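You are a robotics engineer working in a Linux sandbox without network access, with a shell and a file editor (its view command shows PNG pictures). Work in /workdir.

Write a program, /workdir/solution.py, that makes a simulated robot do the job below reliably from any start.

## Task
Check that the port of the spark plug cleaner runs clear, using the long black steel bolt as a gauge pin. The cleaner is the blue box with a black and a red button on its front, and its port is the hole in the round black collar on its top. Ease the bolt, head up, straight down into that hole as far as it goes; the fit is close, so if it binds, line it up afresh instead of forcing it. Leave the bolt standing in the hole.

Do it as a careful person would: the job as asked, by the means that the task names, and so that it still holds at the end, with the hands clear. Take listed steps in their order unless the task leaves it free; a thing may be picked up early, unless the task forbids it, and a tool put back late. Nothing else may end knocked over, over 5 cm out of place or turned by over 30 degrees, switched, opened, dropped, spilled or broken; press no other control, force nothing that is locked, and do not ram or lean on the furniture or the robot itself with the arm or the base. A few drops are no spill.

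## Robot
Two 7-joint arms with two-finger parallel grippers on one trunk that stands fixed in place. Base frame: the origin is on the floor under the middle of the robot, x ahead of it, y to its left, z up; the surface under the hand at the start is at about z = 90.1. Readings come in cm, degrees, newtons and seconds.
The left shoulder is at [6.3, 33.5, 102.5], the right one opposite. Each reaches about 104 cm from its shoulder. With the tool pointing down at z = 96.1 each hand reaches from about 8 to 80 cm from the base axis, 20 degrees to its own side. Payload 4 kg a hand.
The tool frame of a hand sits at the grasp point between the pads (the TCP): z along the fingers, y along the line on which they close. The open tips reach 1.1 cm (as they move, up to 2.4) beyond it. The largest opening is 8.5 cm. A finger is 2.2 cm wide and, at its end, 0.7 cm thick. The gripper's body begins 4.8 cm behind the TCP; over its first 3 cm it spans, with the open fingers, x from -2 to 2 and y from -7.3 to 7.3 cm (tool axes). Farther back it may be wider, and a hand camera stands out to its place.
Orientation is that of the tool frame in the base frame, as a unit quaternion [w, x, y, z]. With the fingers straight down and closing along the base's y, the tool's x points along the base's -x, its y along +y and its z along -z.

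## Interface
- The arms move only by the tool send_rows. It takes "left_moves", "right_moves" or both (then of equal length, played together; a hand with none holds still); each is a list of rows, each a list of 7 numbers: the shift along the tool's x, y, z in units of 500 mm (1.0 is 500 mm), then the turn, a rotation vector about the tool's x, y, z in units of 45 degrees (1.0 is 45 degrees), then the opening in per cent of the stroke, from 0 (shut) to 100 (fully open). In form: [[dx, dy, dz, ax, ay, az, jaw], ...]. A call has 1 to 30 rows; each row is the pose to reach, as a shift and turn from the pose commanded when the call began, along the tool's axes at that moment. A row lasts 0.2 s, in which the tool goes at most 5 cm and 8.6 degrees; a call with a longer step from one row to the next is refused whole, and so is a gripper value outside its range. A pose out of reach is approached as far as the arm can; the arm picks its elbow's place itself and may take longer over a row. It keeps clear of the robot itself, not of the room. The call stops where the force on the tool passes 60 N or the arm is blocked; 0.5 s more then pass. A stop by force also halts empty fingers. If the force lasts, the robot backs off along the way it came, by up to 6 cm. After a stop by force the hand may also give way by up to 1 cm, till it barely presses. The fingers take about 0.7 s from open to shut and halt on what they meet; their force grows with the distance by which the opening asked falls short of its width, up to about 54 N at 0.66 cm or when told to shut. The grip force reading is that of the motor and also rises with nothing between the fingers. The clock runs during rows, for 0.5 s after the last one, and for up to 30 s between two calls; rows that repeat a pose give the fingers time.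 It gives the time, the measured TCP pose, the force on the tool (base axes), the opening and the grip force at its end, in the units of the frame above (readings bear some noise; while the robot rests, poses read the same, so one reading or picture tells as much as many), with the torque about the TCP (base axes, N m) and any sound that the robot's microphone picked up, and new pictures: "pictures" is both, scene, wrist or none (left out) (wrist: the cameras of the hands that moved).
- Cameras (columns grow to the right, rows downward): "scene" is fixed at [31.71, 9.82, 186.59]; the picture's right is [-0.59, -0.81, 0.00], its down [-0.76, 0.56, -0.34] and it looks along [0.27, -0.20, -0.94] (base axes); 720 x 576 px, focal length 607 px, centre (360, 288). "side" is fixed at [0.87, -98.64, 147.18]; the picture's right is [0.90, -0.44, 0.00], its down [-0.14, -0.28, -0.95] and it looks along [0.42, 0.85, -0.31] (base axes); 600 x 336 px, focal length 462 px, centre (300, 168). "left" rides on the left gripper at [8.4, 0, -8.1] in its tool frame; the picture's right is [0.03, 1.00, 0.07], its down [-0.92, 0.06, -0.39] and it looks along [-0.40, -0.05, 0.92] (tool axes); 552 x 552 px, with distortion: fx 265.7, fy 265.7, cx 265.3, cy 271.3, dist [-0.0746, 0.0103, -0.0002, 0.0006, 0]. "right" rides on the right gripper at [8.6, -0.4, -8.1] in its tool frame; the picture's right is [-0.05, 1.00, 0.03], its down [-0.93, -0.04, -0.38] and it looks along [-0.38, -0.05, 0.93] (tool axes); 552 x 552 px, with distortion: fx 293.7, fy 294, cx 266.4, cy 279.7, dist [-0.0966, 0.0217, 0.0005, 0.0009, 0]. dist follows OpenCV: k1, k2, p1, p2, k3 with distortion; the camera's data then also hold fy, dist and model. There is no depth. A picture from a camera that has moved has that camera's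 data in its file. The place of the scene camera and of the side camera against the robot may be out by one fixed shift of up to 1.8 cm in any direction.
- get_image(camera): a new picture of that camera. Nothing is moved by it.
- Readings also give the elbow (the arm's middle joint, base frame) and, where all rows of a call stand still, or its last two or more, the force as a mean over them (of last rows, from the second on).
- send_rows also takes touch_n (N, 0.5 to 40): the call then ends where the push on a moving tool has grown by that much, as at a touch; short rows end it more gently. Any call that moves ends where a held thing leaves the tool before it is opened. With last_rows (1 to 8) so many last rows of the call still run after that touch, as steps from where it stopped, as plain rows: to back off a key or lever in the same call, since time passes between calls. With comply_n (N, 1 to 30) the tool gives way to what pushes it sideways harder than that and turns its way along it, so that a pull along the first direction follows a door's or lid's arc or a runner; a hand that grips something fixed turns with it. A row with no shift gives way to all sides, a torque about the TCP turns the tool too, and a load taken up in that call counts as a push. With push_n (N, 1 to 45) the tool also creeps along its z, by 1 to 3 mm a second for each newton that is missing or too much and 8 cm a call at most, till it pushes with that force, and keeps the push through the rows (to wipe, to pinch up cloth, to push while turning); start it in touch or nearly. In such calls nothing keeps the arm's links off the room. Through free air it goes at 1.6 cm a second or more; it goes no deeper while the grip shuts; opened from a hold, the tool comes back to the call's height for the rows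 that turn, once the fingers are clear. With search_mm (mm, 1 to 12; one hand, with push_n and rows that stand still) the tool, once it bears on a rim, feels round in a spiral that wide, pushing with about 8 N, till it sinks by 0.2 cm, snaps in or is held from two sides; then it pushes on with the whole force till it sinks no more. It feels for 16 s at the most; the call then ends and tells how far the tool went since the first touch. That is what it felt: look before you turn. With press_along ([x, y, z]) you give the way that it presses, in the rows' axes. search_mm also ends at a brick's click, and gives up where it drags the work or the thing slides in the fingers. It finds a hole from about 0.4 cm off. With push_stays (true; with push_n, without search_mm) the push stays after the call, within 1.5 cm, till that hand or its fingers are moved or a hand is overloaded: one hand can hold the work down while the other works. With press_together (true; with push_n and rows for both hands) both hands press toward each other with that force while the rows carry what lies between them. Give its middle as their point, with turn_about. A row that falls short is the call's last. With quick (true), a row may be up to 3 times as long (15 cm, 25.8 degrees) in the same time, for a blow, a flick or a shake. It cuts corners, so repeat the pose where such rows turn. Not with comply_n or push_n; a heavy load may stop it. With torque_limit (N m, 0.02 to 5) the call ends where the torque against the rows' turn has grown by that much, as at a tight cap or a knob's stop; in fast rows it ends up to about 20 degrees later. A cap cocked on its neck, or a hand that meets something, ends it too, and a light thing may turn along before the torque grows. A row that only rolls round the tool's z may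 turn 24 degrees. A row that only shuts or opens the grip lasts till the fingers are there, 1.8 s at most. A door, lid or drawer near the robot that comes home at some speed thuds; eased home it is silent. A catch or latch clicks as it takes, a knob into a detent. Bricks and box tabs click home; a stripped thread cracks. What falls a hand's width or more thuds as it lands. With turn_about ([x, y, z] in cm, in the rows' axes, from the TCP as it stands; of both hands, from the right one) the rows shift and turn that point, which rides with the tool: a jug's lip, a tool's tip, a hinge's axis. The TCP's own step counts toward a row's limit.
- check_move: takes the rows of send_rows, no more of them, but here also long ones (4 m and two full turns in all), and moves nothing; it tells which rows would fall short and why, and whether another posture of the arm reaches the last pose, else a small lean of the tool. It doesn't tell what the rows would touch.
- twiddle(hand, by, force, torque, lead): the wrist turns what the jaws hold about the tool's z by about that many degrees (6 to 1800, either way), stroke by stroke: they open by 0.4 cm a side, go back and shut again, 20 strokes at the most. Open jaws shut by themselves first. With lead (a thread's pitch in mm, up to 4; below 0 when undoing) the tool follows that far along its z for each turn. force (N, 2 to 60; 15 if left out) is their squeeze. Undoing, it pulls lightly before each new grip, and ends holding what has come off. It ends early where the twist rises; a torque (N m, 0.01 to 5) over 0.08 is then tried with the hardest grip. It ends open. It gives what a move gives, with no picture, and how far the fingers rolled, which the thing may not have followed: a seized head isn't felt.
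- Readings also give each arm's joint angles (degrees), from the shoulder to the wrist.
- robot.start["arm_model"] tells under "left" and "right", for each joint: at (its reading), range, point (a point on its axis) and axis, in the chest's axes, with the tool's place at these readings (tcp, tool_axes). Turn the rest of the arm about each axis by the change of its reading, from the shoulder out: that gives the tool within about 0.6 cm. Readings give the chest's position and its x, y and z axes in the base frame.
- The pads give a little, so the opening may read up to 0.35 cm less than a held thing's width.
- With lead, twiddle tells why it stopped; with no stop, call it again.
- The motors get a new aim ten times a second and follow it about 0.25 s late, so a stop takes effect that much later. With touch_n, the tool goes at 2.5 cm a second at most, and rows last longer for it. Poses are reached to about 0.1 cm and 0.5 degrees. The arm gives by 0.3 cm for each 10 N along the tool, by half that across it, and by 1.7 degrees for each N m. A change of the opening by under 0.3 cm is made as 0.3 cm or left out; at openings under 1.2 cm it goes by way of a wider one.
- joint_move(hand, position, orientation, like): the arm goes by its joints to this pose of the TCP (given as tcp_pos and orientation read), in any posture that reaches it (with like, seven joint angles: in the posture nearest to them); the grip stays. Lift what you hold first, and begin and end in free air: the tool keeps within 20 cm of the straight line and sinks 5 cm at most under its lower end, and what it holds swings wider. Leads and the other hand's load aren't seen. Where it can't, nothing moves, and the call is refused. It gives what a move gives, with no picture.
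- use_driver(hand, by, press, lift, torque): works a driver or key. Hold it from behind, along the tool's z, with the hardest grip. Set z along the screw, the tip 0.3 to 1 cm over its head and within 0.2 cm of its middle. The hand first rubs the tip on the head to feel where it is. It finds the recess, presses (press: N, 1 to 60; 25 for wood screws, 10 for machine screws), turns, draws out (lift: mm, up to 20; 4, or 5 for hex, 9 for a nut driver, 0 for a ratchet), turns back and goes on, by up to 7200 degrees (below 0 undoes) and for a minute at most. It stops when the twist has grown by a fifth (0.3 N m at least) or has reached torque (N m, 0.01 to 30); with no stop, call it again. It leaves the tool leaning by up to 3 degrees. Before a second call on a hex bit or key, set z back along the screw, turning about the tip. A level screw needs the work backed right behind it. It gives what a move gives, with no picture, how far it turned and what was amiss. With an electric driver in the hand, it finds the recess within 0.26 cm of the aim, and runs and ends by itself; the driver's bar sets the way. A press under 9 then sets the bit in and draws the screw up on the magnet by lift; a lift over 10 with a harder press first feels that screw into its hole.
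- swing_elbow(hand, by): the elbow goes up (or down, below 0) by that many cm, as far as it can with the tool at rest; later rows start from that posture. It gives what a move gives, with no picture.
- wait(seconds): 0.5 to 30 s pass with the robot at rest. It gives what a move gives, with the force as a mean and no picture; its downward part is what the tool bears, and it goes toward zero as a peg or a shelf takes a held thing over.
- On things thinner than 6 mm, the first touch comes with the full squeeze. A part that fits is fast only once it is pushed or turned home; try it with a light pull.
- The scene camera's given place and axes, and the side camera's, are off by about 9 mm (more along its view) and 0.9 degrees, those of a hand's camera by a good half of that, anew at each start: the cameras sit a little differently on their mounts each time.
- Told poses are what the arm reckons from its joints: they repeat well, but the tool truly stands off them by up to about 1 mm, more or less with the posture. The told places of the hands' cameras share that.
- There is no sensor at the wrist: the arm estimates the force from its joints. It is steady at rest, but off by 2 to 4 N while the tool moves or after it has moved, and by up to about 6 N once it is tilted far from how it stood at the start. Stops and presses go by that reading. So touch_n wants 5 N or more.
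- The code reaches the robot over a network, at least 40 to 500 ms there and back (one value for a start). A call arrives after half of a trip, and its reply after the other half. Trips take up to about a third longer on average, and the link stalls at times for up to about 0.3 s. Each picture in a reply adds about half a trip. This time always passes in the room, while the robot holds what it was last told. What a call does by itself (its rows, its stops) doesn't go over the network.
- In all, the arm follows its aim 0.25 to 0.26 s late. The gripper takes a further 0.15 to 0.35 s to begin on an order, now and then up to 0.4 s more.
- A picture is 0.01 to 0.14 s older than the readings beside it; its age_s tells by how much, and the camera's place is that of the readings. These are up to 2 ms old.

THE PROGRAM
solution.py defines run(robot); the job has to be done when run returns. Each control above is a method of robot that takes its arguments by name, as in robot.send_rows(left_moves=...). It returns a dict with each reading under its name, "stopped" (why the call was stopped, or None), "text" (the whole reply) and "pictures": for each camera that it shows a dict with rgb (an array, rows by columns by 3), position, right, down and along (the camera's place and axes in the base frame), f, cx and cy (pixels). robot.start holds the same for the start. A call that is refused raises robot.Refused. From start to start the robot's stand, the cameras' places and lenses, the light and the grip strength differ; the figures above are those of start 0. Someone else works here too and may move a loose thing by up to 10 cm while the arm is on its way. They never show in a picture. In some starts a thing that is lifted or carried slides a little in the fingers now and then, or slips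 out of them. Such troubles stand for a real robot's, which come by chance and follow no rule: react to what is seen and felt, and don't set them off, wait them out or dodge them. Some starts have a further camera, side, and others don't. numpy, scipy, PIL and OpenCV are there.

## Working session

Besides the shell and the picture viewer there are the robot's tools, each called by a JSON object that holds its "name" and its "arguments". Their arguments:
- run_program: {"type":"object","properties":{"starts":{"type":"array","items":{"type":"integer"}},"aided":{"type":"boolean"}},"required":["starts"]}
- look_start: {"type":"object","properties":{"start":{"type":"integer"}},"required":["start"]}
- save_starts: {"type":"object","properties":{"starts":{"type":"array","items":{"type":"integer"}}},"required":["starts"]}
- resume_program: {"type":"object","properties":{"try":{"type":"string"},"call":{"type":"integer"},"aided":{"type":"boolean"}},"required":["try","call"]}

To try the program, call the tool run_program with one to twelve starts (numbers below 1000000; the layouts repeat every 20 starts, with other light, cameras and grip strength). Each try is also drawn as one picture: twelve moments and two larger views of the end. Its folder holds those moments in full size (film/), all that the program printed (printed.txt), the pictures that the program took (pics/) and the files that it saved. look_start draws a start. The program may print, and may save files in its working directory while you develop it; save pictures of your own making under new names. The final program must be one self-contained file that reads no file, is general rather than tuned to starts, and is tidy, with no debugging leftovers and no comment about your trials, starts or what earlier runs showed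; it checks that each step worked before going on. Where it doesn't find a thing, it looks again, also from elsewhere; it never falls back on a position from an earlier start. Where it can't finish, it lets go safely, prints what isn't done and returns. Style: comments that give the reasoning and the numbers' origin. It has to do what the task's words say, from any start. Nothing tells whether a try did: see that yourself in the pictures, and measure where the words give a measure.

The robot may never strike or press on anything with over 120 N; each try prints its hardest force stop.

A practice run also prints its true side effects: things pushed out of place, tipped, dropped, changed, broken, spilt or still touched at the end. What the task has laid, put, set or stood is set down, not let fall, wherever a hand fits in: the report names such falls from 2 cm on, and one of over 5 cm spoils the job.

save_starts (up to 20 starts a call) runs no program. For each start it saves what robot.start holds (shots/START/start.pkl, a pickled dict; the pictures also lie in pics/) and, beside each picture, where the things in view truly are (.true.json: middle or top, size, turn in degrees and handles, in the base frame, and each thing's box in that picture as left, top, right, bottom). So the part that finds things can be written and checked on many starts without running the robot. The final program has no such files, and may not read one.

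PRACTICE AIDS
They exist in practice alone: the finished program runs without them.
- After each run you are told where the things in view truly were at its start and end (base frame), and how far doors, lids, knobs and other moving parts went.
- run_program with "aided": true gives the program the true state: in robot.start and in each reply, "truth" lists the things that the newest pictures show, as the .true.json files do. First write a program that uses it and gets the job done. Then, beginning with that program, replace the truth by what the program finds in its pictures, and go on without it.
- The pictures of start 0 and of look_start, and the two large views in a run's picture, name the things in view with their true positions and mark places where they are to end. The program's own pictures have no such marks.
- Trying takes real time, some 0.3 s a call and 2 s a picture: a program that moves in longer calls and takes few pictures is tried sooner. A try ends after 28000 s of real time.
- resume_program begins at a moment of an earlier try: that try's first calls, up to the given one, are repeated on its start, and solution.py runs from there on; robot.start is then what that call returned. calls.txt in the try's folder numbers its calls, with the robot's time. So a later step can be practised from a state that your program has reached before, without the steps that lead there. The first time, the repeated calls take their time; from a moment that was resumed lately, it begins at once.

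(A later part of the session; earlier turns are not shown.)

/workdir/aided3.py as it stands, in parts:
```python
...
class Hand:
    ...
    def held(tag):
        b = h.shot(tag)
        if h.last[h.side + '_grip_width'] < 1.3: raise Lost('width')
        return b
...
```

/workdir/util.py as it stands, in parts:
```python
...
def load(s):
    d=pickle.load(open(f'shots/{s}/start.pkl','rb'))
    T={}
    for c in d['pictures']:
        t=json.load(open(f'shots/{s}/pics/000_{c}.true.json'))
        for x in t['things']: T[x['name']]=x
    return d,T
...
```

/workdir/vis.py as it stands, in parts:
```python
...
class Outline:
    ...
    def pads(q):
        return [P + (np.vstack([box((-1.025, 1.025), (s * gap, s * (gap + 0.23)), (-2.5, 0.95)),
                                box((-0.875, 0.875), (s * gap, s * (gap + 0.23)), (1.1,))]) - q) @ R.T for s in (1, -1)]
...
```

View /workdir/pics/a.png

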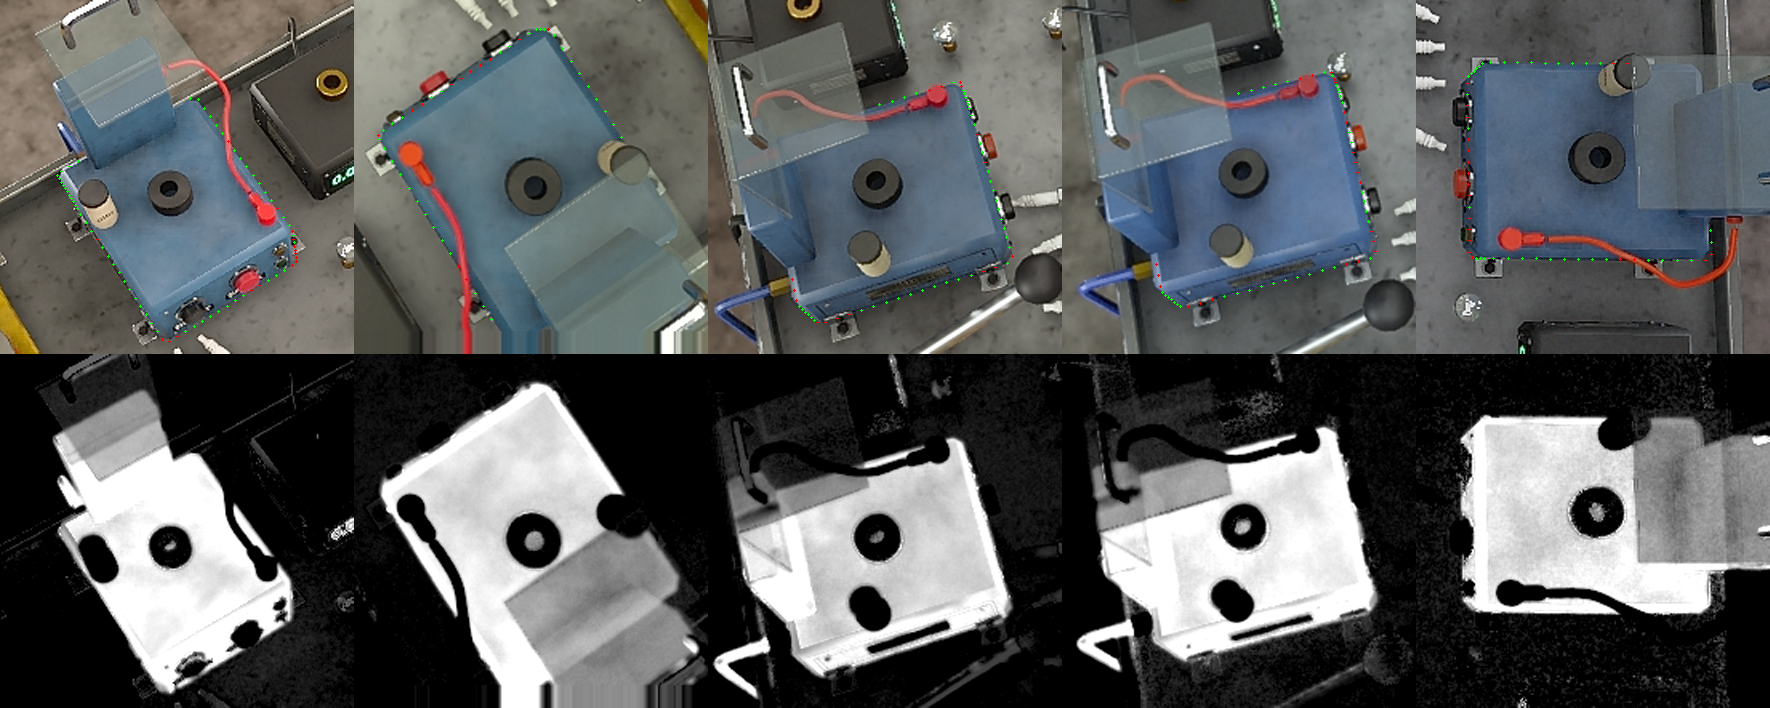

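Create /workdir/solution.py:
```python
"""Stands the long bolt, head up, in the port of the spark plug cleaner.

The cleaner's shield hangs over the port, so the hand has to come in level, holding the bolt
from the side. The bolt is picked up from above, turned upright, stood on the bench and taken
again just under its head. The hand's camera measures both the port and the held bolt from
the same attitude, so that the camera's own error drops out. The last centimetres go by touch.

Lengths are in cm, angles in degrees, forces in newtons, places in the base frame.
"""
import itertools
from dataclasses import dataclass

import cv2
import numpy as np
from scipy.ndimage import map_coordinates
from scipy.optimize import least_squares
from scipy.spatial.transform import Rotation

UP = np.array([0.0, 0.0, 1.0])

# The bolt is an M14 x 90 with a hexagon head, 21 mm across its flats.
BOLT_LENGTH, SHANK_LENGTH, SHANK_RADIUS, HEAD_RADIUS = 9.9, 9.0, 0.7, 1.21
# Lying, it rests on its tip and its head: its middle is this high, its axis this far off level.
LYING_HEIGHT, LYING_SLOPE = 0.9, 2.2
# The cleaner, as measured in pictures. The collar stands in the middle of the box's top, which
# is the floor of the port. The hole leaves the bolt 0.25 cm a side.
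COLLAR_RADIUS, COLLAR_HEIGHT, HOLE_RADIUS = 2.2, 1.8, 0.95
BOX_HALF_DEPTH, BOX_HALF_WIDTH, BOX_HEIGHT = 9.8, 8.55, 9.0
NOMINAL_BENCH = 90.0  # good to 1 cm; serves until the cameras and a touch have told better

FINGER_REACH = 2.4  # of the nearly shut fingertips beyond the TCP
# Openings in per cent of 8.5 cm. AJAR clears the head by 0.5 cm a side. HOLD is 0.3 cm under
# the shank's width: about 20 N, ample for 130 g, where more would pinch it out of the tips.
OPEN, AJAR, HOLD = 100, 40, 13
HELD_WIDTHS = (1.2, 1.6)  # what the jaws may read with the shank between them
TOUCH = 6  # just over the 2 to 4 N by which the force reading wanders
DOWNWARD_REACH = 68  # from the shoulder, with the tool pointing down at the bench
LEVEL_REACH = 61  # any nearer to the shoulder, the elbow can't fold enough for a level hand
GOOD_FIT = 0.6  # share of a model's edge that must be seen; bare bench gives under 0.4
ATTEMPTS = 7


class Setback(Exception):
    """A step didn't work; the job can be taken up again from a fresh look."""


# ---------------------------------------------------------------------------- geometry

def level(heading):
    """The level unit vector at this angle from the base's x."""
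    return np.array([np.cos(np.radians(heading)), np.sin(np.radians(heading)), 0.0])


def axes(heading, dip):
    """Tool axes (columns): z along `heading` and `dip` below level, y level, camera on top."""
    ahead, sin, cos = level(heading), np.sin(np.radians(dip)), np.cos(np.radians(dip))
    return np.column_stack([ahead * sin + UP * cos, level(heading - 90), ahead * cos - UP * sin])


def angles(frame):
    """The heading and dip of such axes."""
    return np.degrees(np.arctan2([frame[0, 1], -frame[2, 2]], [-frame[1, 1], frame[2, 0]]))


def span(limit, step):
    return np.linspace(-limit, limit, 2 * int(np.ceil(limit / step)) + 1)


def grid(*values):
    """All combinations of the values; with pairs, these are the corners of a box."""
    return np.array(list(itertools.product(*values)), float)


def ring(radius, z, count=24, turn=0.0):
    a = np.radians(turn + np.arange(count) * 360 / count)
    return np.column_stack([radius * np.cos(a), radius * np.sin(a), np.full(count, z)])


@dataclass
class Bolt:
    """The bolt's pose: the middle of its tip, and axes whose x runs from there to the head."""
    tip: np.ndarray
    frame: np.ndarray

    def at(self, length):
        return self.tip + length * self.frame[:, 0]

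    @property
    def upright(self):
        return self.frame[2, 0] > 0.7

    def moved(self, q):
        """Shifted by q[:3], and turned by q[3:5] about its y and z where the fingers hold it."""
        frame = self.frame @ Rotation.from_rotvec([0, *q[3:5]], degrees=True).as_matrix()
        return Bolt(self.at(7) + self.frame @ q[:3] - 7 * frame[:, 0], frame)

    def solid(self, *rings):
        """Sets rings round the bolt's axis, with their z counted from the tip."""
        return self.tip + np.vstack(rings)[:, [2, 0, 1]] @ self.frame.T

    def parts(self, roll):
        """Head and shank: the head is chamfered, and the thread looks a little thinner."""
        return [self.solid(ring(HEAD_RADIUS, SHANK_LENGTH + 0.1, 6, roll),
                           ring(HEAD_RADIUS, BOLT_LENGTH - 0.17, 6, roll),
                           ring(HEAD_RADIUS - 0.17, BOLT_LENGTH, 6, roll)),
                self.solid(ring(SHANK_RADIUS - 0.15, 0, 16), ring(SHANK_RADIUS - 0.06, 0.1, 16),
                           ring(SHANK_RADIUS, SHANK_LENGTH, 16))]


# ---------------------------------------------------------------------------- pictures

class View:
    """One picture with its camera; `shift` corrects the camera's given place."""

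    def __init__(self, picture, shift=0.0):
        self.eye = np.asarray(picture["position"], float) + shift
        self.axes = np.array([picture[k] for k in ("right", "down", "along")], float)
        self.focal = np.array([picture["f"], picture.get("fy", picture["f"])])
        self.centre = np.array([picture["cx"], picture["cy"]])
        self.dist = np.asarray(picture.get("dist", np.zeros(5)), float)
        rgb = np.asarray(picture["rgb"], np.float32) + 1
        # Most of any picture is grey bench or black gripper, so its median tint is the cast.
        rgb /= np.median(rgb / rgb.mean(axis=2, keepdims=True), axis=(0, 1))
        red, blue = rgb[..., 0], rgb[..., 2]
        self.grey = rgb.mean(axis=2)
        self.blue = np.maximum(blue - 0.6 * red, 0)  # black on blue stands out even in shade
        self.blueness = np.clip(5 * (blue - red) / (blue + red + 20), 0, 1)  # 1 on the cleaner

    def project(self, points):
        q = (points - self.eye) @ self.axes.T
        # Far outside the picture the lens formula folds back, hence the clip.
        x, y = (np.clip(q[..., k] / np.maximum(q[..., 2], 0.1), -1.7, 1.7) for k in (0, 1))
        k1, k2, p1, p2, k3 = self.dist
        r2 = x * x + y * y
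        gain = 1 + r2 * (k1 + r2 * (k2 + r2 * k3))
        return self.centre + self.focal * np.stack(
            [x * gain + 2 * p1 * x * y + p2 * (r2 + 2 * x * x),
             y * gain + 2 * p2 * x * y + p1 * (r2 + 2 * y * y)], axis=-1)

    def shows(self, pixels):
        return np.all((pixels > 2) & (pixels < np.array(self.grey.shape[::-1]) - 3), axis=-1)


def sample(image, pixels):
    return map_coordinates(image, [pixels[..., 1], pixels[..., 0]], order=1, mode="nearest")


def log_shade(image):
    """Differences in this image are brightness ratios; the 8 keeps grain in the dark small."""
    return np.log(cv2.GaussianBlur(image, (0, 0), 1.0) + 8)


class Outline:
    """The edge of a dark shape in one view.

    parts(q) gives the corners of the shape's convex pieces for parameters q. Its edge isn't
    looked for within the pieces of covers(q).
    """

    def __init__(self, view, image, parts, covers=lambda q: []):
        self.view, self.parts, self.covers = view, parts, covers
        self.image, self.shade = cv2.GaussianBlur(image, (0, 0), 0.7), log_shade(image)
        self.marks = self.normals = self.edges = self.found = None

    def trace(self, q):
        """Lays marks, 2.5 px or more apart, on the edge: (corner, next corner, share of way)."""
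        pieces = [self.view.project(part).astype(np.float32) for part in self.parts(q)]
        covers = [self.view.project(part).astype(np.float32) for part in self.covers(q)]
        hulls = [cv2.convexHull(corners) for corners in pieces + covers]
        marks, normals, first = [], [], 0
        for k, corners in enumerate(pieces):
            others = hulls[:k] + hulls[k + 1:]
            order = cv2.convexHull(corners, returnPoints=False).ravel()
            for i, j in zip(order, np.roll(order, -1)):
                side = corners[j] - corners[i]
                length = np.linalg.norm(side)
                count = int(min(length / 2.5 + 0.7, 24))
                for share in (np.arange(count) + 0.5) / max(count, 1):
                    at = corners[i] + share * side
                    if self.view.shows(at) and all(
                            cv2.pointPolygonTest(hull, at.tolist(), True) < -2 for hull in others):
                        marks.append((first + i, first + j, share))
                        normals.append([side[1] / length, -side[0] / length])
            first += len(corners)
        self.marks, self.normals = np.reshape(marks, (-1, 3)), np.reshape(normals, (-1, 2))

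    def pixels(self, q):
        corners = self.view.project(np.vstack(self.parts(q)))
        ends, share = corners[self.marks[:, :2].astype(int)], self.marks[:, 2:]
        return ends[:, 0] * (1 - share) + ends[:, 1] * share

    def search(self, q, offsets):
        """Of all combinations of the offsets to q, the one with most contrast along the edge."""
        self.trace(q)
        at, tries = self.pixels(q), grid(*offsets)
        slopes = np.array([(self.pixels(q + step) - at) / 0.01 for step in 0.01 * np.eye(len(q))])
        moved, out = at + np.tensordot(tries, slopes, 1), 2 * self.normals
        rise = sample(self.shade, moved + out) - sample(self.shade, moved - out)
        # tanh: a faint edge all round counts for more than a glaring one on one side.
        return q + tries[np.argmax(np.tanh(rise / 0.5).sum(axis=1))]

    def snap(self, q, reach):
        """Finds for each mark the step to a tenth lighter or more, within `reach` pixels."""
        self.trace(q)
        steps, out = span(reach + 0.5, 0.25), self.normals[:, None]
        across = self.pixels(q)[:, None] + steps[:, None] * out
        outer, inner = sample(self.image, across + out), sample(self.image, across - out)
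        best = np.arange(len(across)), np.argmax(outer - inner, axis=1)
        self.edges = across[best]
        self.found = (np.abs(steps[best[1]]) <= reach) & (outer[best] + 8 > 1.1 * (inner[best] + 8))

    def misses(self, q):
        return np.sum((self.pixels(q) - self.edges) * self.normals, axis=1)[self.found]


def fit(outlines, q, spread):
    """Fits q, expected within `spread` of zero, to the edges.

    Returns q and the share of the marks that have an edge within a pixel.
    """
    def cost(q):
        # Edges are good to half a pixel; the logarithm keeps stray ones from pulling.
        misses = np.concatenate([outline.misses(q) for outline in outlines]) / 0.5
        return np.r_[np.sign(misses) * np.sqrt(np.log1p(misses ** 2)), q / spread]

    for reach in (4, 3, 2, 2):
        for outline in outlines:
            outline.snap(q, reach)
        # The solver sizes its first step by the start value, so it counts from one spread.
        q = (least_squares(lambda u: cost((u - 1) * spread), q / spread + 1, max_nfev=12).x
             - 1) * spread
    hits = sum(np.sum(np.abs(outline.misses(q)) < 1) for outline in outlines)
    return q, hits / max(sum(len(outline.marks) for outline in outlines), 20)


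def peaks(points, scores, count):
    """Indices of the best points with a score above zero, at least 4 cm apart."""
    scores = scores.copy()
    for _ in range(count):
        if not np.any(scores > 0):
            return
        best = np.argmax(scores)
        yield best
        scores[np.linalg.norm(points - points[best], axis=1) < 4] = 0


def best_of(fits):
    """Of (thing, quality) pairs, the best thing; None if even that one fits badly."""
    thing, quality = max(fits, key=lambda pair: pair[1], default=(None, 0))
    return thing if quality >= GOOD_FIT else None


def fit_camera(view, tcp, frame, width):
    """How far (tool frame) a hand's camera sits off its given place, by its own open pads."""
    gap = width / 2

    def both_fingers(corners, q):
        return [tcp + (corners * [1, side, 1] - q) @ frame.T for side in (1, -1)]

    # The black rubber is 2.05 cm wide and 0.23 thick, with rounded corners at the tip; behind
    # it come black links, against which it has no edge.
    rubber = np.vstack([grid((-1.025, 1.025), (gap, gap + 0.23), (-2.5, 0.95)),
                        grid((-0.875, 0.875), (gap, gap + 0.23), (1.1,))])
    links = grid((-2, 2), (gap - 0.1, gap + 3), (-6, -2.2))
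    outline = Outline(view, view.grey, lambda q: both_fingers(rubber, q),
                      lambda q: both_fingers(links, q))
    return fit([outline], outline.search(np.zeros(3), [span(1.5, 0.13)] * 3), np.full(3, 0.6))


def fit_port(views, guess):
    """The middle of the port's floor, by the collar against the blue and the hole in it."""
    collar = np.vstack([ring(COLLAR_RADIUS, 0), ring(COLLAR_RADIUS, COLLAR_HEIGHT - 0.1),
                        ring(COLLAR_RADIUS - 0.1, COLLAR_HEIGHT)])
    hole = ring(HOLE_RADIUS, COLLAR_HEIGHT)
    outlines = [Outline(view, view.blue, lambda q: [guess + q + collar]) for view in views]
    q = outlines[-1].search(np.zeros(3), [span(1.2, 0.15)] * 3)
    outlines += [Outline(view, view.grey, lambda q: [guess + q + hole]) for view in views]
    q, quality = fit(outlines, q, np.array([2, 2, 0.7]))
    return guess + q, quality


def find_port(view, centre, reach):
    """Looks round `centre`, at its height, for a patch of the collar's size with blue all round."""
    points = centre + grid(span(reach, 0.5), span(reach, 0.5), [0])

    def blueness(radius):
        pixels = view.project(points[:, None] + ring(radius, COLLAR_HEIGHT / 2, 12))
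        return (sample(view.blueness, pixels) * view.shows(pixels)).mean(axis=1)

    scores = blueness(COLLAR_RADIUS + 1.8) - blueness(COLLAR_RADIUS - 0.5) - 0.3
    return best_of([fit_port([view], points[k]) for k in peaks(points, scores, 3)])


def cleaner_heading(view, port):
    """The heading from the cleaner's front to its back, by the outline of the blue box."""
    # The box's edges are rounded, which takes about 0.4 cm off its outline's top and bottom.
    corners = grid((-BOX_HALF_DEPTH, BOX_HALF_DEPTH), (-BOX_HALF_WIDTH, BOX_HALF_WIDTH),
                   (0.4 - BOX_HEIGHT, -0.4))
    outline = Outline(view, 100 * (1 - view.blueness),
                      lambda q: [port + q[:3] + corners @ [level(q[3]), level(q[3] + 90), UP]])
    q = np.zeros(4)
    for _ in range(2):  # the search takes a turn for a straight step, so go over it again
        q = outline.search(q, [span(0.4, 0.2), span(0.4, 0.2), [0], span(20, 1)])
    return fit([outline], q, np.array([0.5, 0.5, 0.5, 20]))[0][3]


def fit_bolt(view, image, guess, slack, bare=SHANK_LENGTH):
    """The bolt's pose, within `slack` (as in Bolt.moved) of the guess.

    Only the head and `bare` cm from the tip are taken to stand against something lighter.
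    """
    hidden = [ring(SHANK_RADIUS + 0.2, z, 12) for z in (bare, SHANK_LENGTH)]
    outline = Outline(view, image, lambda q: guess.moved(q).parts(q[5]),
                      lambda q: [guess.moved(q).solid(*hidden)] if bare < SHANK_LENGTH else [])
    # Steps of about 3 px at the head; a turn of 12 degrees moves the tip about as far as 1 cm.
    step = 3 * np.linalg.norm(guess.at(SHANK_LENGTH) - view.eye) / view.focal[0]
    offsets = [span(limit, step * scale) for limit, scale in zip(slack, (1, 1, 1.5, 18, 12))]
    q = outline.search(np.zeros(6), offsets + [[0]])
    spread = np.r_[slack, 60] / 2
    q, quality = max((fit([outline], np.r_[q[:5], roll], spread) for roll in (0, -20, 20)),
                     key=lambda pair: pair[1])
    return guess.moved(q), quality


def find_bolt(view, centre, reach):
    """Looks for the bolt, lying or standing, on the surface round the point `centre`."""
    shade = log_shade(view.grey)
    places = centre + grid(span(reach, 0.5), span(reach, 0.5), [0])
    # Only places darker than their surroundings (3 cm across) can be on the shank.
    size = int(3 * view.focal[0] / (view.eye[2] - centre[2])) | 1
    dark = cv2.morphologyEx(shade, cv2.MORPH_BLACKHAT, np.ones((size, size), np.uint8))

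    def dark_middles(height):
        pixels = view.project(places + height * UP)
        return places[view.shows(pixels) & (sample(dark, pixels) > 0.2)] + height * UP

    def bar_score(middles, axis):
        """Above zero where a bar, darker than both its sides, runs for the bolt's length only."""
        aside = np.cross(axis, middles - view.eye)[:, None]
        aside *= 1.5 / np.linalg.norm(aside, axis=2, keepdims=True)
        line = middles[:, None] + np.outer([-7, 7, -4, -3, -1.5, 0, 1.5, 3, 4], axis)
        left, bar, right = (sample(shade, view.project(line + k * aside)) for k in (-1, 0, 1))
        ridge = np.clip((np.minimum(left, right) - bar) / 0.4, 0, 1)
        return ridge[:, 2:].mean(axis=1) - 0.5 * ridge[:, :2].mean(axis=1) - 0.4

    def guess(middle, heading, dip):
        frame = axes(heading, dip)
        return Bolt(middle - BOLT_LENGTH / 2 * frame[:, 0], frame)

    middles, headings = dark_middles(LYING_HEIGHT), np.arange(0, 180, 7.5)
    scores = np.array([bar_score(middles, level(heading)) for heading in headings])
    guesses = [guess(middles[k], headings[np.argmax(scores[:, k])] + turn, 90 - LYING_SLOPE)
               for k in peaks(middles, scores.max(axis=0), 3) for turn in (0, 180)]
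    middles = dark_middles(BOLT_LENGTH / 2)
    standing = [guess(middles[k], 0, 0) for k in peaks(middles, bar_score(middles, UP), 3)]
    return (best_of([fit_bolt(view, view.grey, g, (1.5, 0.5, 0.6, 1, 7)) for g in guesses])
            or best_of([fit_bolt(view, view.grey, g, (0.4, 1.2, 1.2, 1, 1)) for g in standing]))


# ---------------------------------------------------------------------------- the arms

class Hand:
    """One arm. Moves start from the measured pose, so that small errors don't add up."""

    def __init__(self, robot, side):
        self.robot, self.side = robot, side
        self.sign = 1 if side == "left" else -1
        self.shoulder = np.array([6.3, 33.5 * self.sign, 0.0])  # its place over the floor
        self.jaw = OPEN
        self.camera_shift = np.zeros(3)
        self.port = None  # the port's floor, as this hand's camera has measured it
        self.note(robot.start)

    def note(self, reply):
        self.position = np.array(reply[self.side + "_tcp_pos"], float)
        self.frame = Rotation.from_quat(np.roll(reply[self.side + "_orientation"], -1)).as_matrix()
        self.width = reply[self.side + "_grip_width"]

    @property
    def holding(self):
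        return self.jaw == HOLD and HELD_WIDTHS[0] < self.width < HELD_WIDTHS[1]

    def distance(self, point):
        return np.linalg.norm((point - self.shoulder)[:2])

    def bearing(self, point):
        x, y, _ = point - self.shoulder
        return np.degrees(np.arctan2(y, x))

    def unwound(self, heading, point):
        """The heading as the wrist gets to it: it rolls 165 degrees either way from the arm."""
        bearing = self.bearing(point)
        return bearing + (heading - bearing + 180) % 360 - 180

    def to_tool(self, bolt):
        return Bolt(self.frame.T @ (bolt.tip - self.position), self.frame.T @ bolt.frame)

    def to_base(self, bolt):
        return Bolt(self.position + self.frame @ bolt.tip, self.frame @ bolt.frame)

    def look(self):
        picture = self.robot.get_image(camera=self.side)["pictures"][self.side]
        return View(picture, self.frame @ self.camera_shift)

    def go(self, target=None, heading=None, dip=None, jaw=None, point=(0, 0, 0), feel=False):
        """Takes `point` (tool frame) in a straight line to `target`; what is left out stays.

        With `feel` it creeps, ends at a touch and returns whether there was one.
        """
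        start = np.r_[self.position + self.frame @ point, angles(self.frame)]
        end = np.r_[start[:3] if target is None else target,
                    start[3] if heading is None else heading, start[4] if dip is None else dip]
        start[3], end[3] = self.unwound(start[3], start[:3]), self.unwound(end[3], end[:3])
        self.jaw = self.jaw if jaw is None else jaw
        # Rows may go 5 cm and 8.6 degrees; 0.3 cm a row is 1.5 cm a second.
        count = 1 + int(max(np.linalg.norm((end - start)[:3]) / (0.3 if feel else 3.5),
                            np.linalg.norm((end - start)[3:]) / 7))
        poses = [(q[:3] - axes(*q[3:]) @ point, axes(*q[3:]))
                 for q in np.linspace(start, end, count + 1)[1:]]
        for first in range(0, count, 30):
            stretch = poses[first:first + 30]
            rows = [np.r_[self.frame.T @ (tcp - self.position) / 50,
                          Rotation.from_matrix(self.frame.T @ frame).as_rotvec(degrees=True) / 45,
                          self.jaw].tolist() for tcp, frame in stretch]
            reply = self.robot.send_rows(**{self.side + "_moves": rows},
                                         **({"touch_n": TOUCH} if feel else {}))
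            self.note(reply)
            if reply["stopped"]:
                if feel and "as was asked" in reply["stopped"]:
                    return True
                raise Setback(reply["stopped"])
            if np.linalg.norm(stretch[-1][0] - self.position) > 1.5:
                raise Setback(f"the {self.side} arm fell short of its aim")
        return False

    def park(self):
        """Goes to its own side, high over the bench and clear of the scene camera, elbow up."""
        orientation = np.roll(Rotation.from_matrix(axes(0, 90)).as_quat(), 1)
        reply = self.robot.joint_move(
            hand=self.side, position=[42.0, 40.0 * self.sign, NOMINAL_BENCH + 32],
            orientation=orientation.tolist(), like=[-10, 10, 0, 68, 0, 102, 10])
        self.note(reply)
        if reply["stopped"]:
            raise Setback(reply["stopped"])


# ---------------------------------------------------------------------------- the job

class Job:
    """The steps of the job, and what they have found out."""

    def __init__(self, robot):
        self.robot = robot
        self.hands = [Hand(robot, "left"), Hand(robot, "right")]
        self.hand = None  # the one at work; the other is parked
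        self.bench = NOMINAL_BENCH
        self.port = self.heading = None
        self.held = None  # the bolt in the tool frame

    def before_port(self, back, height):
        return self.port - back * level(self.heading) + height * UP

    def free_spot(self):
        """Where the bolt can be stood: on the bare strip of bench 43 cm before the port."""
        ahead = (self.before_port(43, 0) - self.hand.shoulder) @ level(self.heading)
        turn = np.degrees(np.arccos(np.clip(ahead / LEVEL_REACH, 0.4, 1)))
        return (self.hand.shoulder + self.bench * UP
                + LEVEL_REACH * level(self.heading - self.hand.sign * turn))

    def search(self, name, find):
        """Tries find(view) on the scene camera, then on each hand's from over the bench."""
        view = View(self.robot.get_image(camera="scene")["pictures"]["scene"])
        found = find(view)
        for dip, hand in itertools.product((45, 70), self.hands):
            if found is not None:
                break
            hand.go([48, 12 * hand.sign, self.bench + 28], 0, dip)
            view = hand.look()
            found = find(view)
            hand.park()
        if found is None:
            raise Setback(f"no camera shows {name}")
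        return found, view

    def find_cleaner(self):
        top = np.array([75, 0, self.bench + BOX_HEIGHT])  # 40 cm round it is all within reach
        self.port, view = self.search("the cleaner's port", lambda view: find_port(view, top, 40))
        self.heading = cleaner_heading(view, self.port)

    def calibrate_camera(self):
        """Looks at the open pads; at a dip of 45 degrees the bench right below is behind them."""
        hand, spot = self.hand, self.free_spot()
        hand.camera_shift = np.zeros(3)
        for aside in (20, 10, 0):
            place = spot + aside * hand.sign * level(self.heading + 90) + 22 * UP
            hand.go(place, hand.bearing(place), 45, OPEN)
            shift = best_of([fit_camera(hand.look(), hand.position, hand.frame, hand.width)])
            if shift is not None:
                hand.camera_shift = shift
                return
        raise Setback(f"the {hand.side} camera doesn't show its fingers")

    def survey_port(self):
        """Measures the port with the empty hand, on the way that the bolt will take."""
        hand, views = self.hand, []
        # 11 cm over the box, the camera's top passes 2.5 cm under the shield.
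        for back in (20, 11, 5):
            hand.go(self.before_port(back, 11), self.heading, 0)
            views.append(hand.look())
            port = (best_of([fit_port(views, self.port)]) if views[1:]
                    else find_port(views[0], self.port, 8))
            if port is None:
                raise Setback(f"the {hand.side} camera doesn't show the port")
            self.port = port
        hand.port, self.bench = self.port, self.port[2] - BOX_HEIGHT
        hand.go(self.before_port(20, 11))

    def grasp_pose(self, bolt):
        """TCP, heading and dip that take the shank near the bolt's balance, camera to the head."""
        balance = bolt.at(6.3)
        bearing = self.hand.bearing(balance)
        if bolt.upright:
            return balance - 1.0 * axes(bearing, 30)[:, 2], bearing, 30
        heading = np.clip(self.hand.unwound(angles(bolt.frame)[0], balance),
                          bearing - 165, bearing + 165)
        # Leaning 4 degrees toward the head keeps the wrist off the bench once the bolt stands.
        return balance + (FINGER_REACH - LYING_HEIGHT) * UP, heading, 94

    def close_in(self, bolt):
        """Sets the fingers round the bolt, looking all the way, since it may get moved.

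        Returns the bolt as last seen, or None if it is no longer where it was.
        """
        hand = self.hand
        for gap in (7, 2.2):  # at 2.2 cm the fingertips are still clear of the head
            tcp, heading, dip = self.grasp_pose(bolt)
            hand.go(tcp - gap * axes(heading, dip)[:, 2], heading, dip, AJAR)
            view = hand.look()
            bolt = best_of([fit_bolt(view, view.grey, bolt, (0.7, 0.7, 0.6, 1.5, 3))])
            if bolt is None:
                return None
        tcp, heading, dip = self.grasp_pose(bolt)
        if bolt.upright:
            hand.go(tcp, heading, dip)
            return bolt
        # The shank's middle is so low that the fingertips must all but touch the bench.
        if hand.go(tcp - 0.8 * UP, heading, dip, feel=True) and hand.position[2] > tcp[2] + 0.7:
            return None
        hand.go(hand.position + 0.2 * UP)
        return bolt

    def pick_up(self, bolt):
        hand = self.hand
        for _ in range(4):
            # At a dip of 60 degrees the camera looks straight down, from 27 cm up.
            place = np.r_[bolt.at(BOLT_LENGTH / 2)[:2], self.bench]
            bearing = hand.bearing(place)
            hand.go(place - 6 * level(bearing) + 16 * UP, bearing, 60, OPEN)
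            bolt = find_bolt(hand.look(), place, 16)
            if bolt is None:
                raise Setback("the bolt isn't where it was seen")
            if hand.distance(self.grasp_pose(bolt)[0]) > DOWNWARD_REACH:
                raise Setback(f"the bolt is out of the {hand.side} hand's reach")
            reached = self.close_in(bolt)
            if reached is not None:
                hand.go(jaw=HOLD)
                self.held = hand.to_tool(reached)
                if hand.holding:
                    hand.go(hand.position + 2.5 * UP)
                    return
                hand.go(jaw=AJAR)
            hand.go(hand.position - 7 * hand.frame[:, 2])
        raise Setback("the fingers didn't get the bolt")

    def check_hold(self):
        if not self.hand.holding:
            raise Setback(f"the bolt has slipped: the jaws read {self.hand.width} cm")

    def measure_held(self, slide, swing, against_blue=False, bare=3.5):
        """Sees how the bolt sits in the fingers; the pads leave it no play along their y."""
        self.check_hold()
        view = self.hand.look()
        bolt = best_of([fit_bolt(view, view.blue if against_blue else view.grey,
                                 self.hand.to_base(self.held), (slide, 0.2, 0.6, swing, 2), bare)])
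        if bolt is None:
            raise Setback("the bolt doesn't sit in the fingers as it should")
        self.held = self.hand.to_tool(bolt)
        return bolt

    def plumb_dip(self):
        """The dip of the hand at which the held bolt hangs straight down."""
        return np.degrees(np.arctan2(-self.held.frame[2, 0], self.held.frame[0, 0]))

    def stand_and_regrip(self):
        """Trades the fingertip grip for a deep one, with the pads just under the head."""
        hand, spot = self.hand, self.free_spot()
        bearing = hand.bearing(spot)
        self.check_hold()
        # The closing pads have brought the bolt into the plane between them.
        self.held = Bolt(self.held.tip * [1, 0, 1],
                         Rotation.from_euler("y", self.plumb_dip(), degrees=True).as_matrix())
        # The tip stays low all the way, so that a bolt that slips can't fall far.
        hand.go(np.r_[spot[:2], hand.position[2]], bearing)
        self.check_hold()
        hand.go(spot + 3 * UP, dip=self.plumb_dip(), point=self.held.tip)
        self.measure_held(slide=1.0, swing=20)
        # The wrist's underside is 6.2 cm below the TCP when the hand is level.
        dip = max(self.plumb_dip(), 3)
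        hand.go(spot + 1.2 * UP, dip=dip, point=self.held.tip)
        hand.go(spot - 0.7 * UP, point=self.held.tip, feel=True)
        foot = self.measure_held(slide=1.0, swing=5).tip
        hand.go(jaw=AJAR)
        # The shank across the pads' middle, and their upper edge 0.3 cm under the head.
        self.held = Bolt(np.array([1.1 + 0.3 - SHANK_LENGTH, 0, 0.55]), np.eye(3))
        hand.go(foot, dip=0, point=self.held.tip)
        hand.go(jaw=HOLD)
        self.check_hold()

    def ease_in(self):
        """Lowers the bolt till it rests on the port's floor; lines it up afresh if it binds."""
        hand = self.hand
        self.port = hand.port
        clear = self.before_port(20, 11)  # the tip then passes 1.5 cm over the collar's height
        hand.go(np.r_[(hand.position + 5 * level(self.heading))[:2], clear[2]])
        hand.go(clear, self.heading, 0)
        # Twice as measured, then a play's width off in each direction.
        for nudge in np.vstack([np.zeros((2, 3)), ring(HOLE_RADIUS - SHANK_RADIUS, 0, 4)]):
            # From 6 cm before the port, the camera has blue behind both the head and the tip.
            hand.go(self.before_port(6, 11), self.heading, 0)
            self.measure_held(slide=0.8, swing=4, against_blue=True)
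            floor, tip = self.port + nudge, self.held.tip
            # Below -2 degrees the wrist would meet the box, above 10 the camera the shield.
            dip = np.clip(self.plumb_dip(), -2, 10)
            for height in (1.4, 0.7):
                hand.go(floor + (COLLAR_HEIGHT + height) * UP, self.heading, dip, point=tip)
            hand.go(floor - 0.6 * UP, self.heading, dip, point=tip, feel=True)
            # The head tells the depth, even if the shank has slid in the fingers.
            bolt = self.measure_held(slide=1.0, swing=2, against_blue=True, bare=0)
            if bolt.tip[2] < floor[2] + 0.4:
                return
            print("The bolt stopped short of the port's floor; lining it up afresh.")
            hand.go(np.r_[hand.position[:2], clear[2]])
        hand.port = None
        raise Setback("the bolt binds in the port")

    def let_go(self):
        """Opens, draws straight back and sees that the bolt stands in the port."""
        hand = self.hand
        hand.go(jaw=AJAR)
        standing = Bolt(self.port, axes(self.heading, 0))
        for back in (9, 5):
            hand.go(hand.position - back * level(self.heading) + 0.5 * UP)
            view = hand.look()
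            if best_of([fit_bolt(view, view.blue, standing, (0.4, 1, 1, 8, 8))]) is not None:
                return
        raise Setback("the bolt isn't seen standing in the port")

    def withdraw(self):
        """Takes the hand at work back to its side, laying down first what it still holds."""
        hand = self.hand
        if hand is None:
            return
        loaded = hand.jaw == HOLD and hand.width > HELD_WIDTHS[0]
        if not loaded:
            hand.go(jaw=max(hand.jaw, AJAR))
            hand.go(hand.position - 4 * hand.frame[:, 2] + 1.5 * UP)
        if (self.port - hand.position) @ level(self.heading) < 19:
            hand.go(np.r_[hand.position[:2], self.port[2] + 11])
            hand.go(self.before_port(22, 11))
        if loaded:
            spot = self.free_spot()
            hand.go(spot + 12 * UP, hand.bearing(spot), 90)
            hand.go(spot + 5 * UP)
            hand.go(spot + FINGER_REACH * UP, feel=True)
            hand.go(jaw=AJAR)
        hand.go(np.r_[hand.position[:2], self.bench + 24], hand.bearing(hand.position), 50)
        hand.park()
        self.hand = None

    def attempt(self):
        if self.port is None:
            self.find_cleaner()
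        middle = np.array([52, 0, self.bench])  # of the bench between the robot and the cleaner
        bolt, _ = self.search("the bolt", lambda view: find_bolt(view, middle, 35))
        self.hand = min(self.hands, key=lambda hand: hand.distance(bolt.at(BOLT_LENGTH / 2)))
        if self.hand.port is None:
            self.calibrate_camera()
            self.survey_port()
        self.pick_up(bolt)
        self.stand_and_regrip()
        self.ease_in()
        self.let_go()


def run(robot):
    job, done = Job(robot), False
    try:
        for hand in job.hands:
            hand.park()
        for _ in range(ATTEMPTS):
            try:
                job.attempt()
                done = True
            except Setback as setback:
                print(f"Setback: {setback}.")
            job.withdraw()
            if done:
                break
    except (Setback, robot.Refused) as error:
        print(f"The arms can't go on: {error}.")
    print("The port runs clear: the bolt stands in it, head up, as deep as it goes." if done
          else "Not done: the bolt doesn't stand in the port, so the port isn't checked.")
```

```text
Existing file was successfully overwritten at /workdir/solution.py
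```

```bash
cd /workdir && cp solution.py main.py && cat > t7.py <<'E'
import main as M, time
from main import *; from util import load
np.set_printoptions(suppress=True,precision=2,linewidth=170)
ob=M.best_of; QQ=[]
def b2(f): QQ.append([round(q,2) for _,q in f]); return ob(f)
M.best_of=b2
for s in range(20):
    d,T=load(s); p=d['pictures']['scene']; c=np.array(T['plug port']['top']); hd=T['plug port']['yaw']+90; b=T['long M14 bolt']
    v=View(p); QQ.clear(); t=time.time()
    port=find_port(v,np.array([75,0,99.]),40); h=cleaner_heading(v,port); t1=time.time()
    B=find_bolt(v,np.array([52,0,90.]),35)
    print(s,port-c,round(h-hd,1),'|',B and B.at(4.95)-b['centre'],B and angles(B.frame)-[b['yaw']+90,0],[[float(x) for x in q] for q in QQ],round(t1-t,1),round(time.time()-t1,1))
E
python3 t7.py
```

```text
0 [-0.9   1.45 -1.56] 0.9 | [-0.66  1.24 -0.35] [ 1.17 87.77] [[1.0, 0.35, 0.11], [1.0, 0.81, 0.59, 0.4, 0.39, 0.42]] 0.3 1.2
1 [-0.92  0.28  1.7 ] -0.1 | [-1.53 -0.07 -0.68] [-0.34 87.91] [[1.0, 0.28, 0.17], [0.9, 0.72, 0.63, 0.63, 0.52, 0.48]] 0.3 1.2
2 [ 0.36 -0.34  1.14] -0.3 | [ 0.49 -0.44  0.73] [-0.07 87.58] [[1.0, 0.3, 0.23], [1.0, 0.79, 0.65, 0.59, 0.6, 0.76]] 0.3 1.2
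3 [-1.6  -0.42  1.76] -0.8 | [-2.02 -0.04 -0.43] [-1.   88.03] [[1.0, 0.3, 0.14], [0.93, 0.78, 0.64, 0.65, 0.34, 0.38]] 0.3 1.3
4 [0.5  1.21 1.  ] 0.9 | [0.51 0.5  0.29] [ 0.87 87.75] [[1.0, 0.29, 0.3], [0.46, 0.46, 0.44, 0.32, 1.0, 0.8]] 0.2 1.1
5 [ 0.83 -0.    1.62] -1.3 | [0.55 0.84 0.59] [-1.2  88.01] [[1.0, 0.21, 0.37], [0.46, 0.43, 1.0, 0.78, 0.38, 0.54]] 0.3 1.2
6 [-0.81  0.36  0.75] 0.6 | [-1.38 -0.    0.19] [ 0.01 87.95] [[1.0, 0.37, 0.22], [1.0, 0.8, 0.32, 0.39, 0.47, 0.5]] 0.2 1.1
7 [-0.92  1.42  0.63] 0.1 | [-0.81  1.43  0.67] [-0.2  87.77] [[1.0, 0.39, 0.14], [1.0, 0.79, 0.37, 0.4, 0.48, 0.48]] 0.3 1.2
8 [-0.55  1.33  2.07] -1.0 | [-0.7   2.01  0.69] [-0.99 87.91] [[1.0, 0.34, 0.2], [0.52, 0.54, 1.0, 0.72, 0.7, 0.71]] 0.3 1.3
9 [-1.85 -0.49 -0.39] 0.3 | [-2.23 -0.45  0.11] [ 0.27 87.79] [[1.0, 0.46, 0.22], [0.78, 1.0, 0.65, 0.59, 0.62, 0.67]] 0.2 1.1
10 [-0.04  0.86  1.98] -1.1 | [-0.79  1.54 -0.38] [-0.58 88.23] [[0.99, 0.28, 0.11], [0.93, 0.75, 0.47, 0.52, 0.38, 0.42]] 0.3 1.3
11 [ 1.27  0.52 -0.42] 0.6 | [ 0.48  0.33 -0.63] [ 0.56 87.82] [[1.0, 0.33, 0.48], [0.49, 0.49, 0.78, 1.0, 0.76, 0.74]] 0.2 1.1
12 [1.66 0.09 0.54] 1.1 | [ 1.78 -0.55  0.47] [ 0.85 87.74] [[1.0, 0.29, 0.17], [0.34, 0.34, 0.27, 0.35, 1.0, 0.8]] 0.3 1.2
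13 [-3.44 -0.29  1.83] 0.1 | [-3.91 -0.15  1.3 ] [ 0.12 88.12] [[1.0, 0.36, 0.15], [0.77, 1.0, 0.61, 0.58, 0.63, 0.78]] 0.3 1.3
14 [-0.36  0.08  1.03] 0.5 | [-0.96 -0.6  -0.51] [-0.09 87.91] [[1.0, 0.26, 0.26], [0.76, 0.97, 0.43, 0.48, 0.48, 0.54]] 0.3 1.4
15 [ 0.85  1.44 -0.54] -1.1 | [ 0.72  1.97 -0.81] [-1.32 87.74] [[1.0, 0.36, 0.22], [0.55, 0.84, 0.99, 0.78, 0.57, 0.64]] 0.3 1.3
16 [0.1  0.4  0.29] 1.0 | [-0.   -0.09  0.  ] [ 0.31 87.79] [[1.0, 0.42, 0.27], [0.8, 1.0, 0.55, 0.55, 0.79, 0.78]] 0.3 1.3
17 [ 1.46  0.19 -0.43] -0.1 | [ 1.57  0.08 -0.41] [-0.   87.74] [[1.0, 0.19, 0.33], [1.0, 0.78, 0.66, 0.63, 0.6, 0.52]] 0.3 1.2
18 [-1.   -1.04  1.29] -0.5 | [-1.17 -0.83  1.15] [-0.56 87.85] [[1.0, 0.3, 0.21], [0.81, 1.0, 0.5, 0.41, 0.45, 0.32]] 0.3 1.3
19 [1.37 1.8  0.66] 1.1 | [1.42 1.39 0.33] [ 0.91 87.73] [[1.0, 0.28, 0.27], [0.79, 1.0, 0.54, 0.52, 0.42, 0.46]] 0.3 1.2
```

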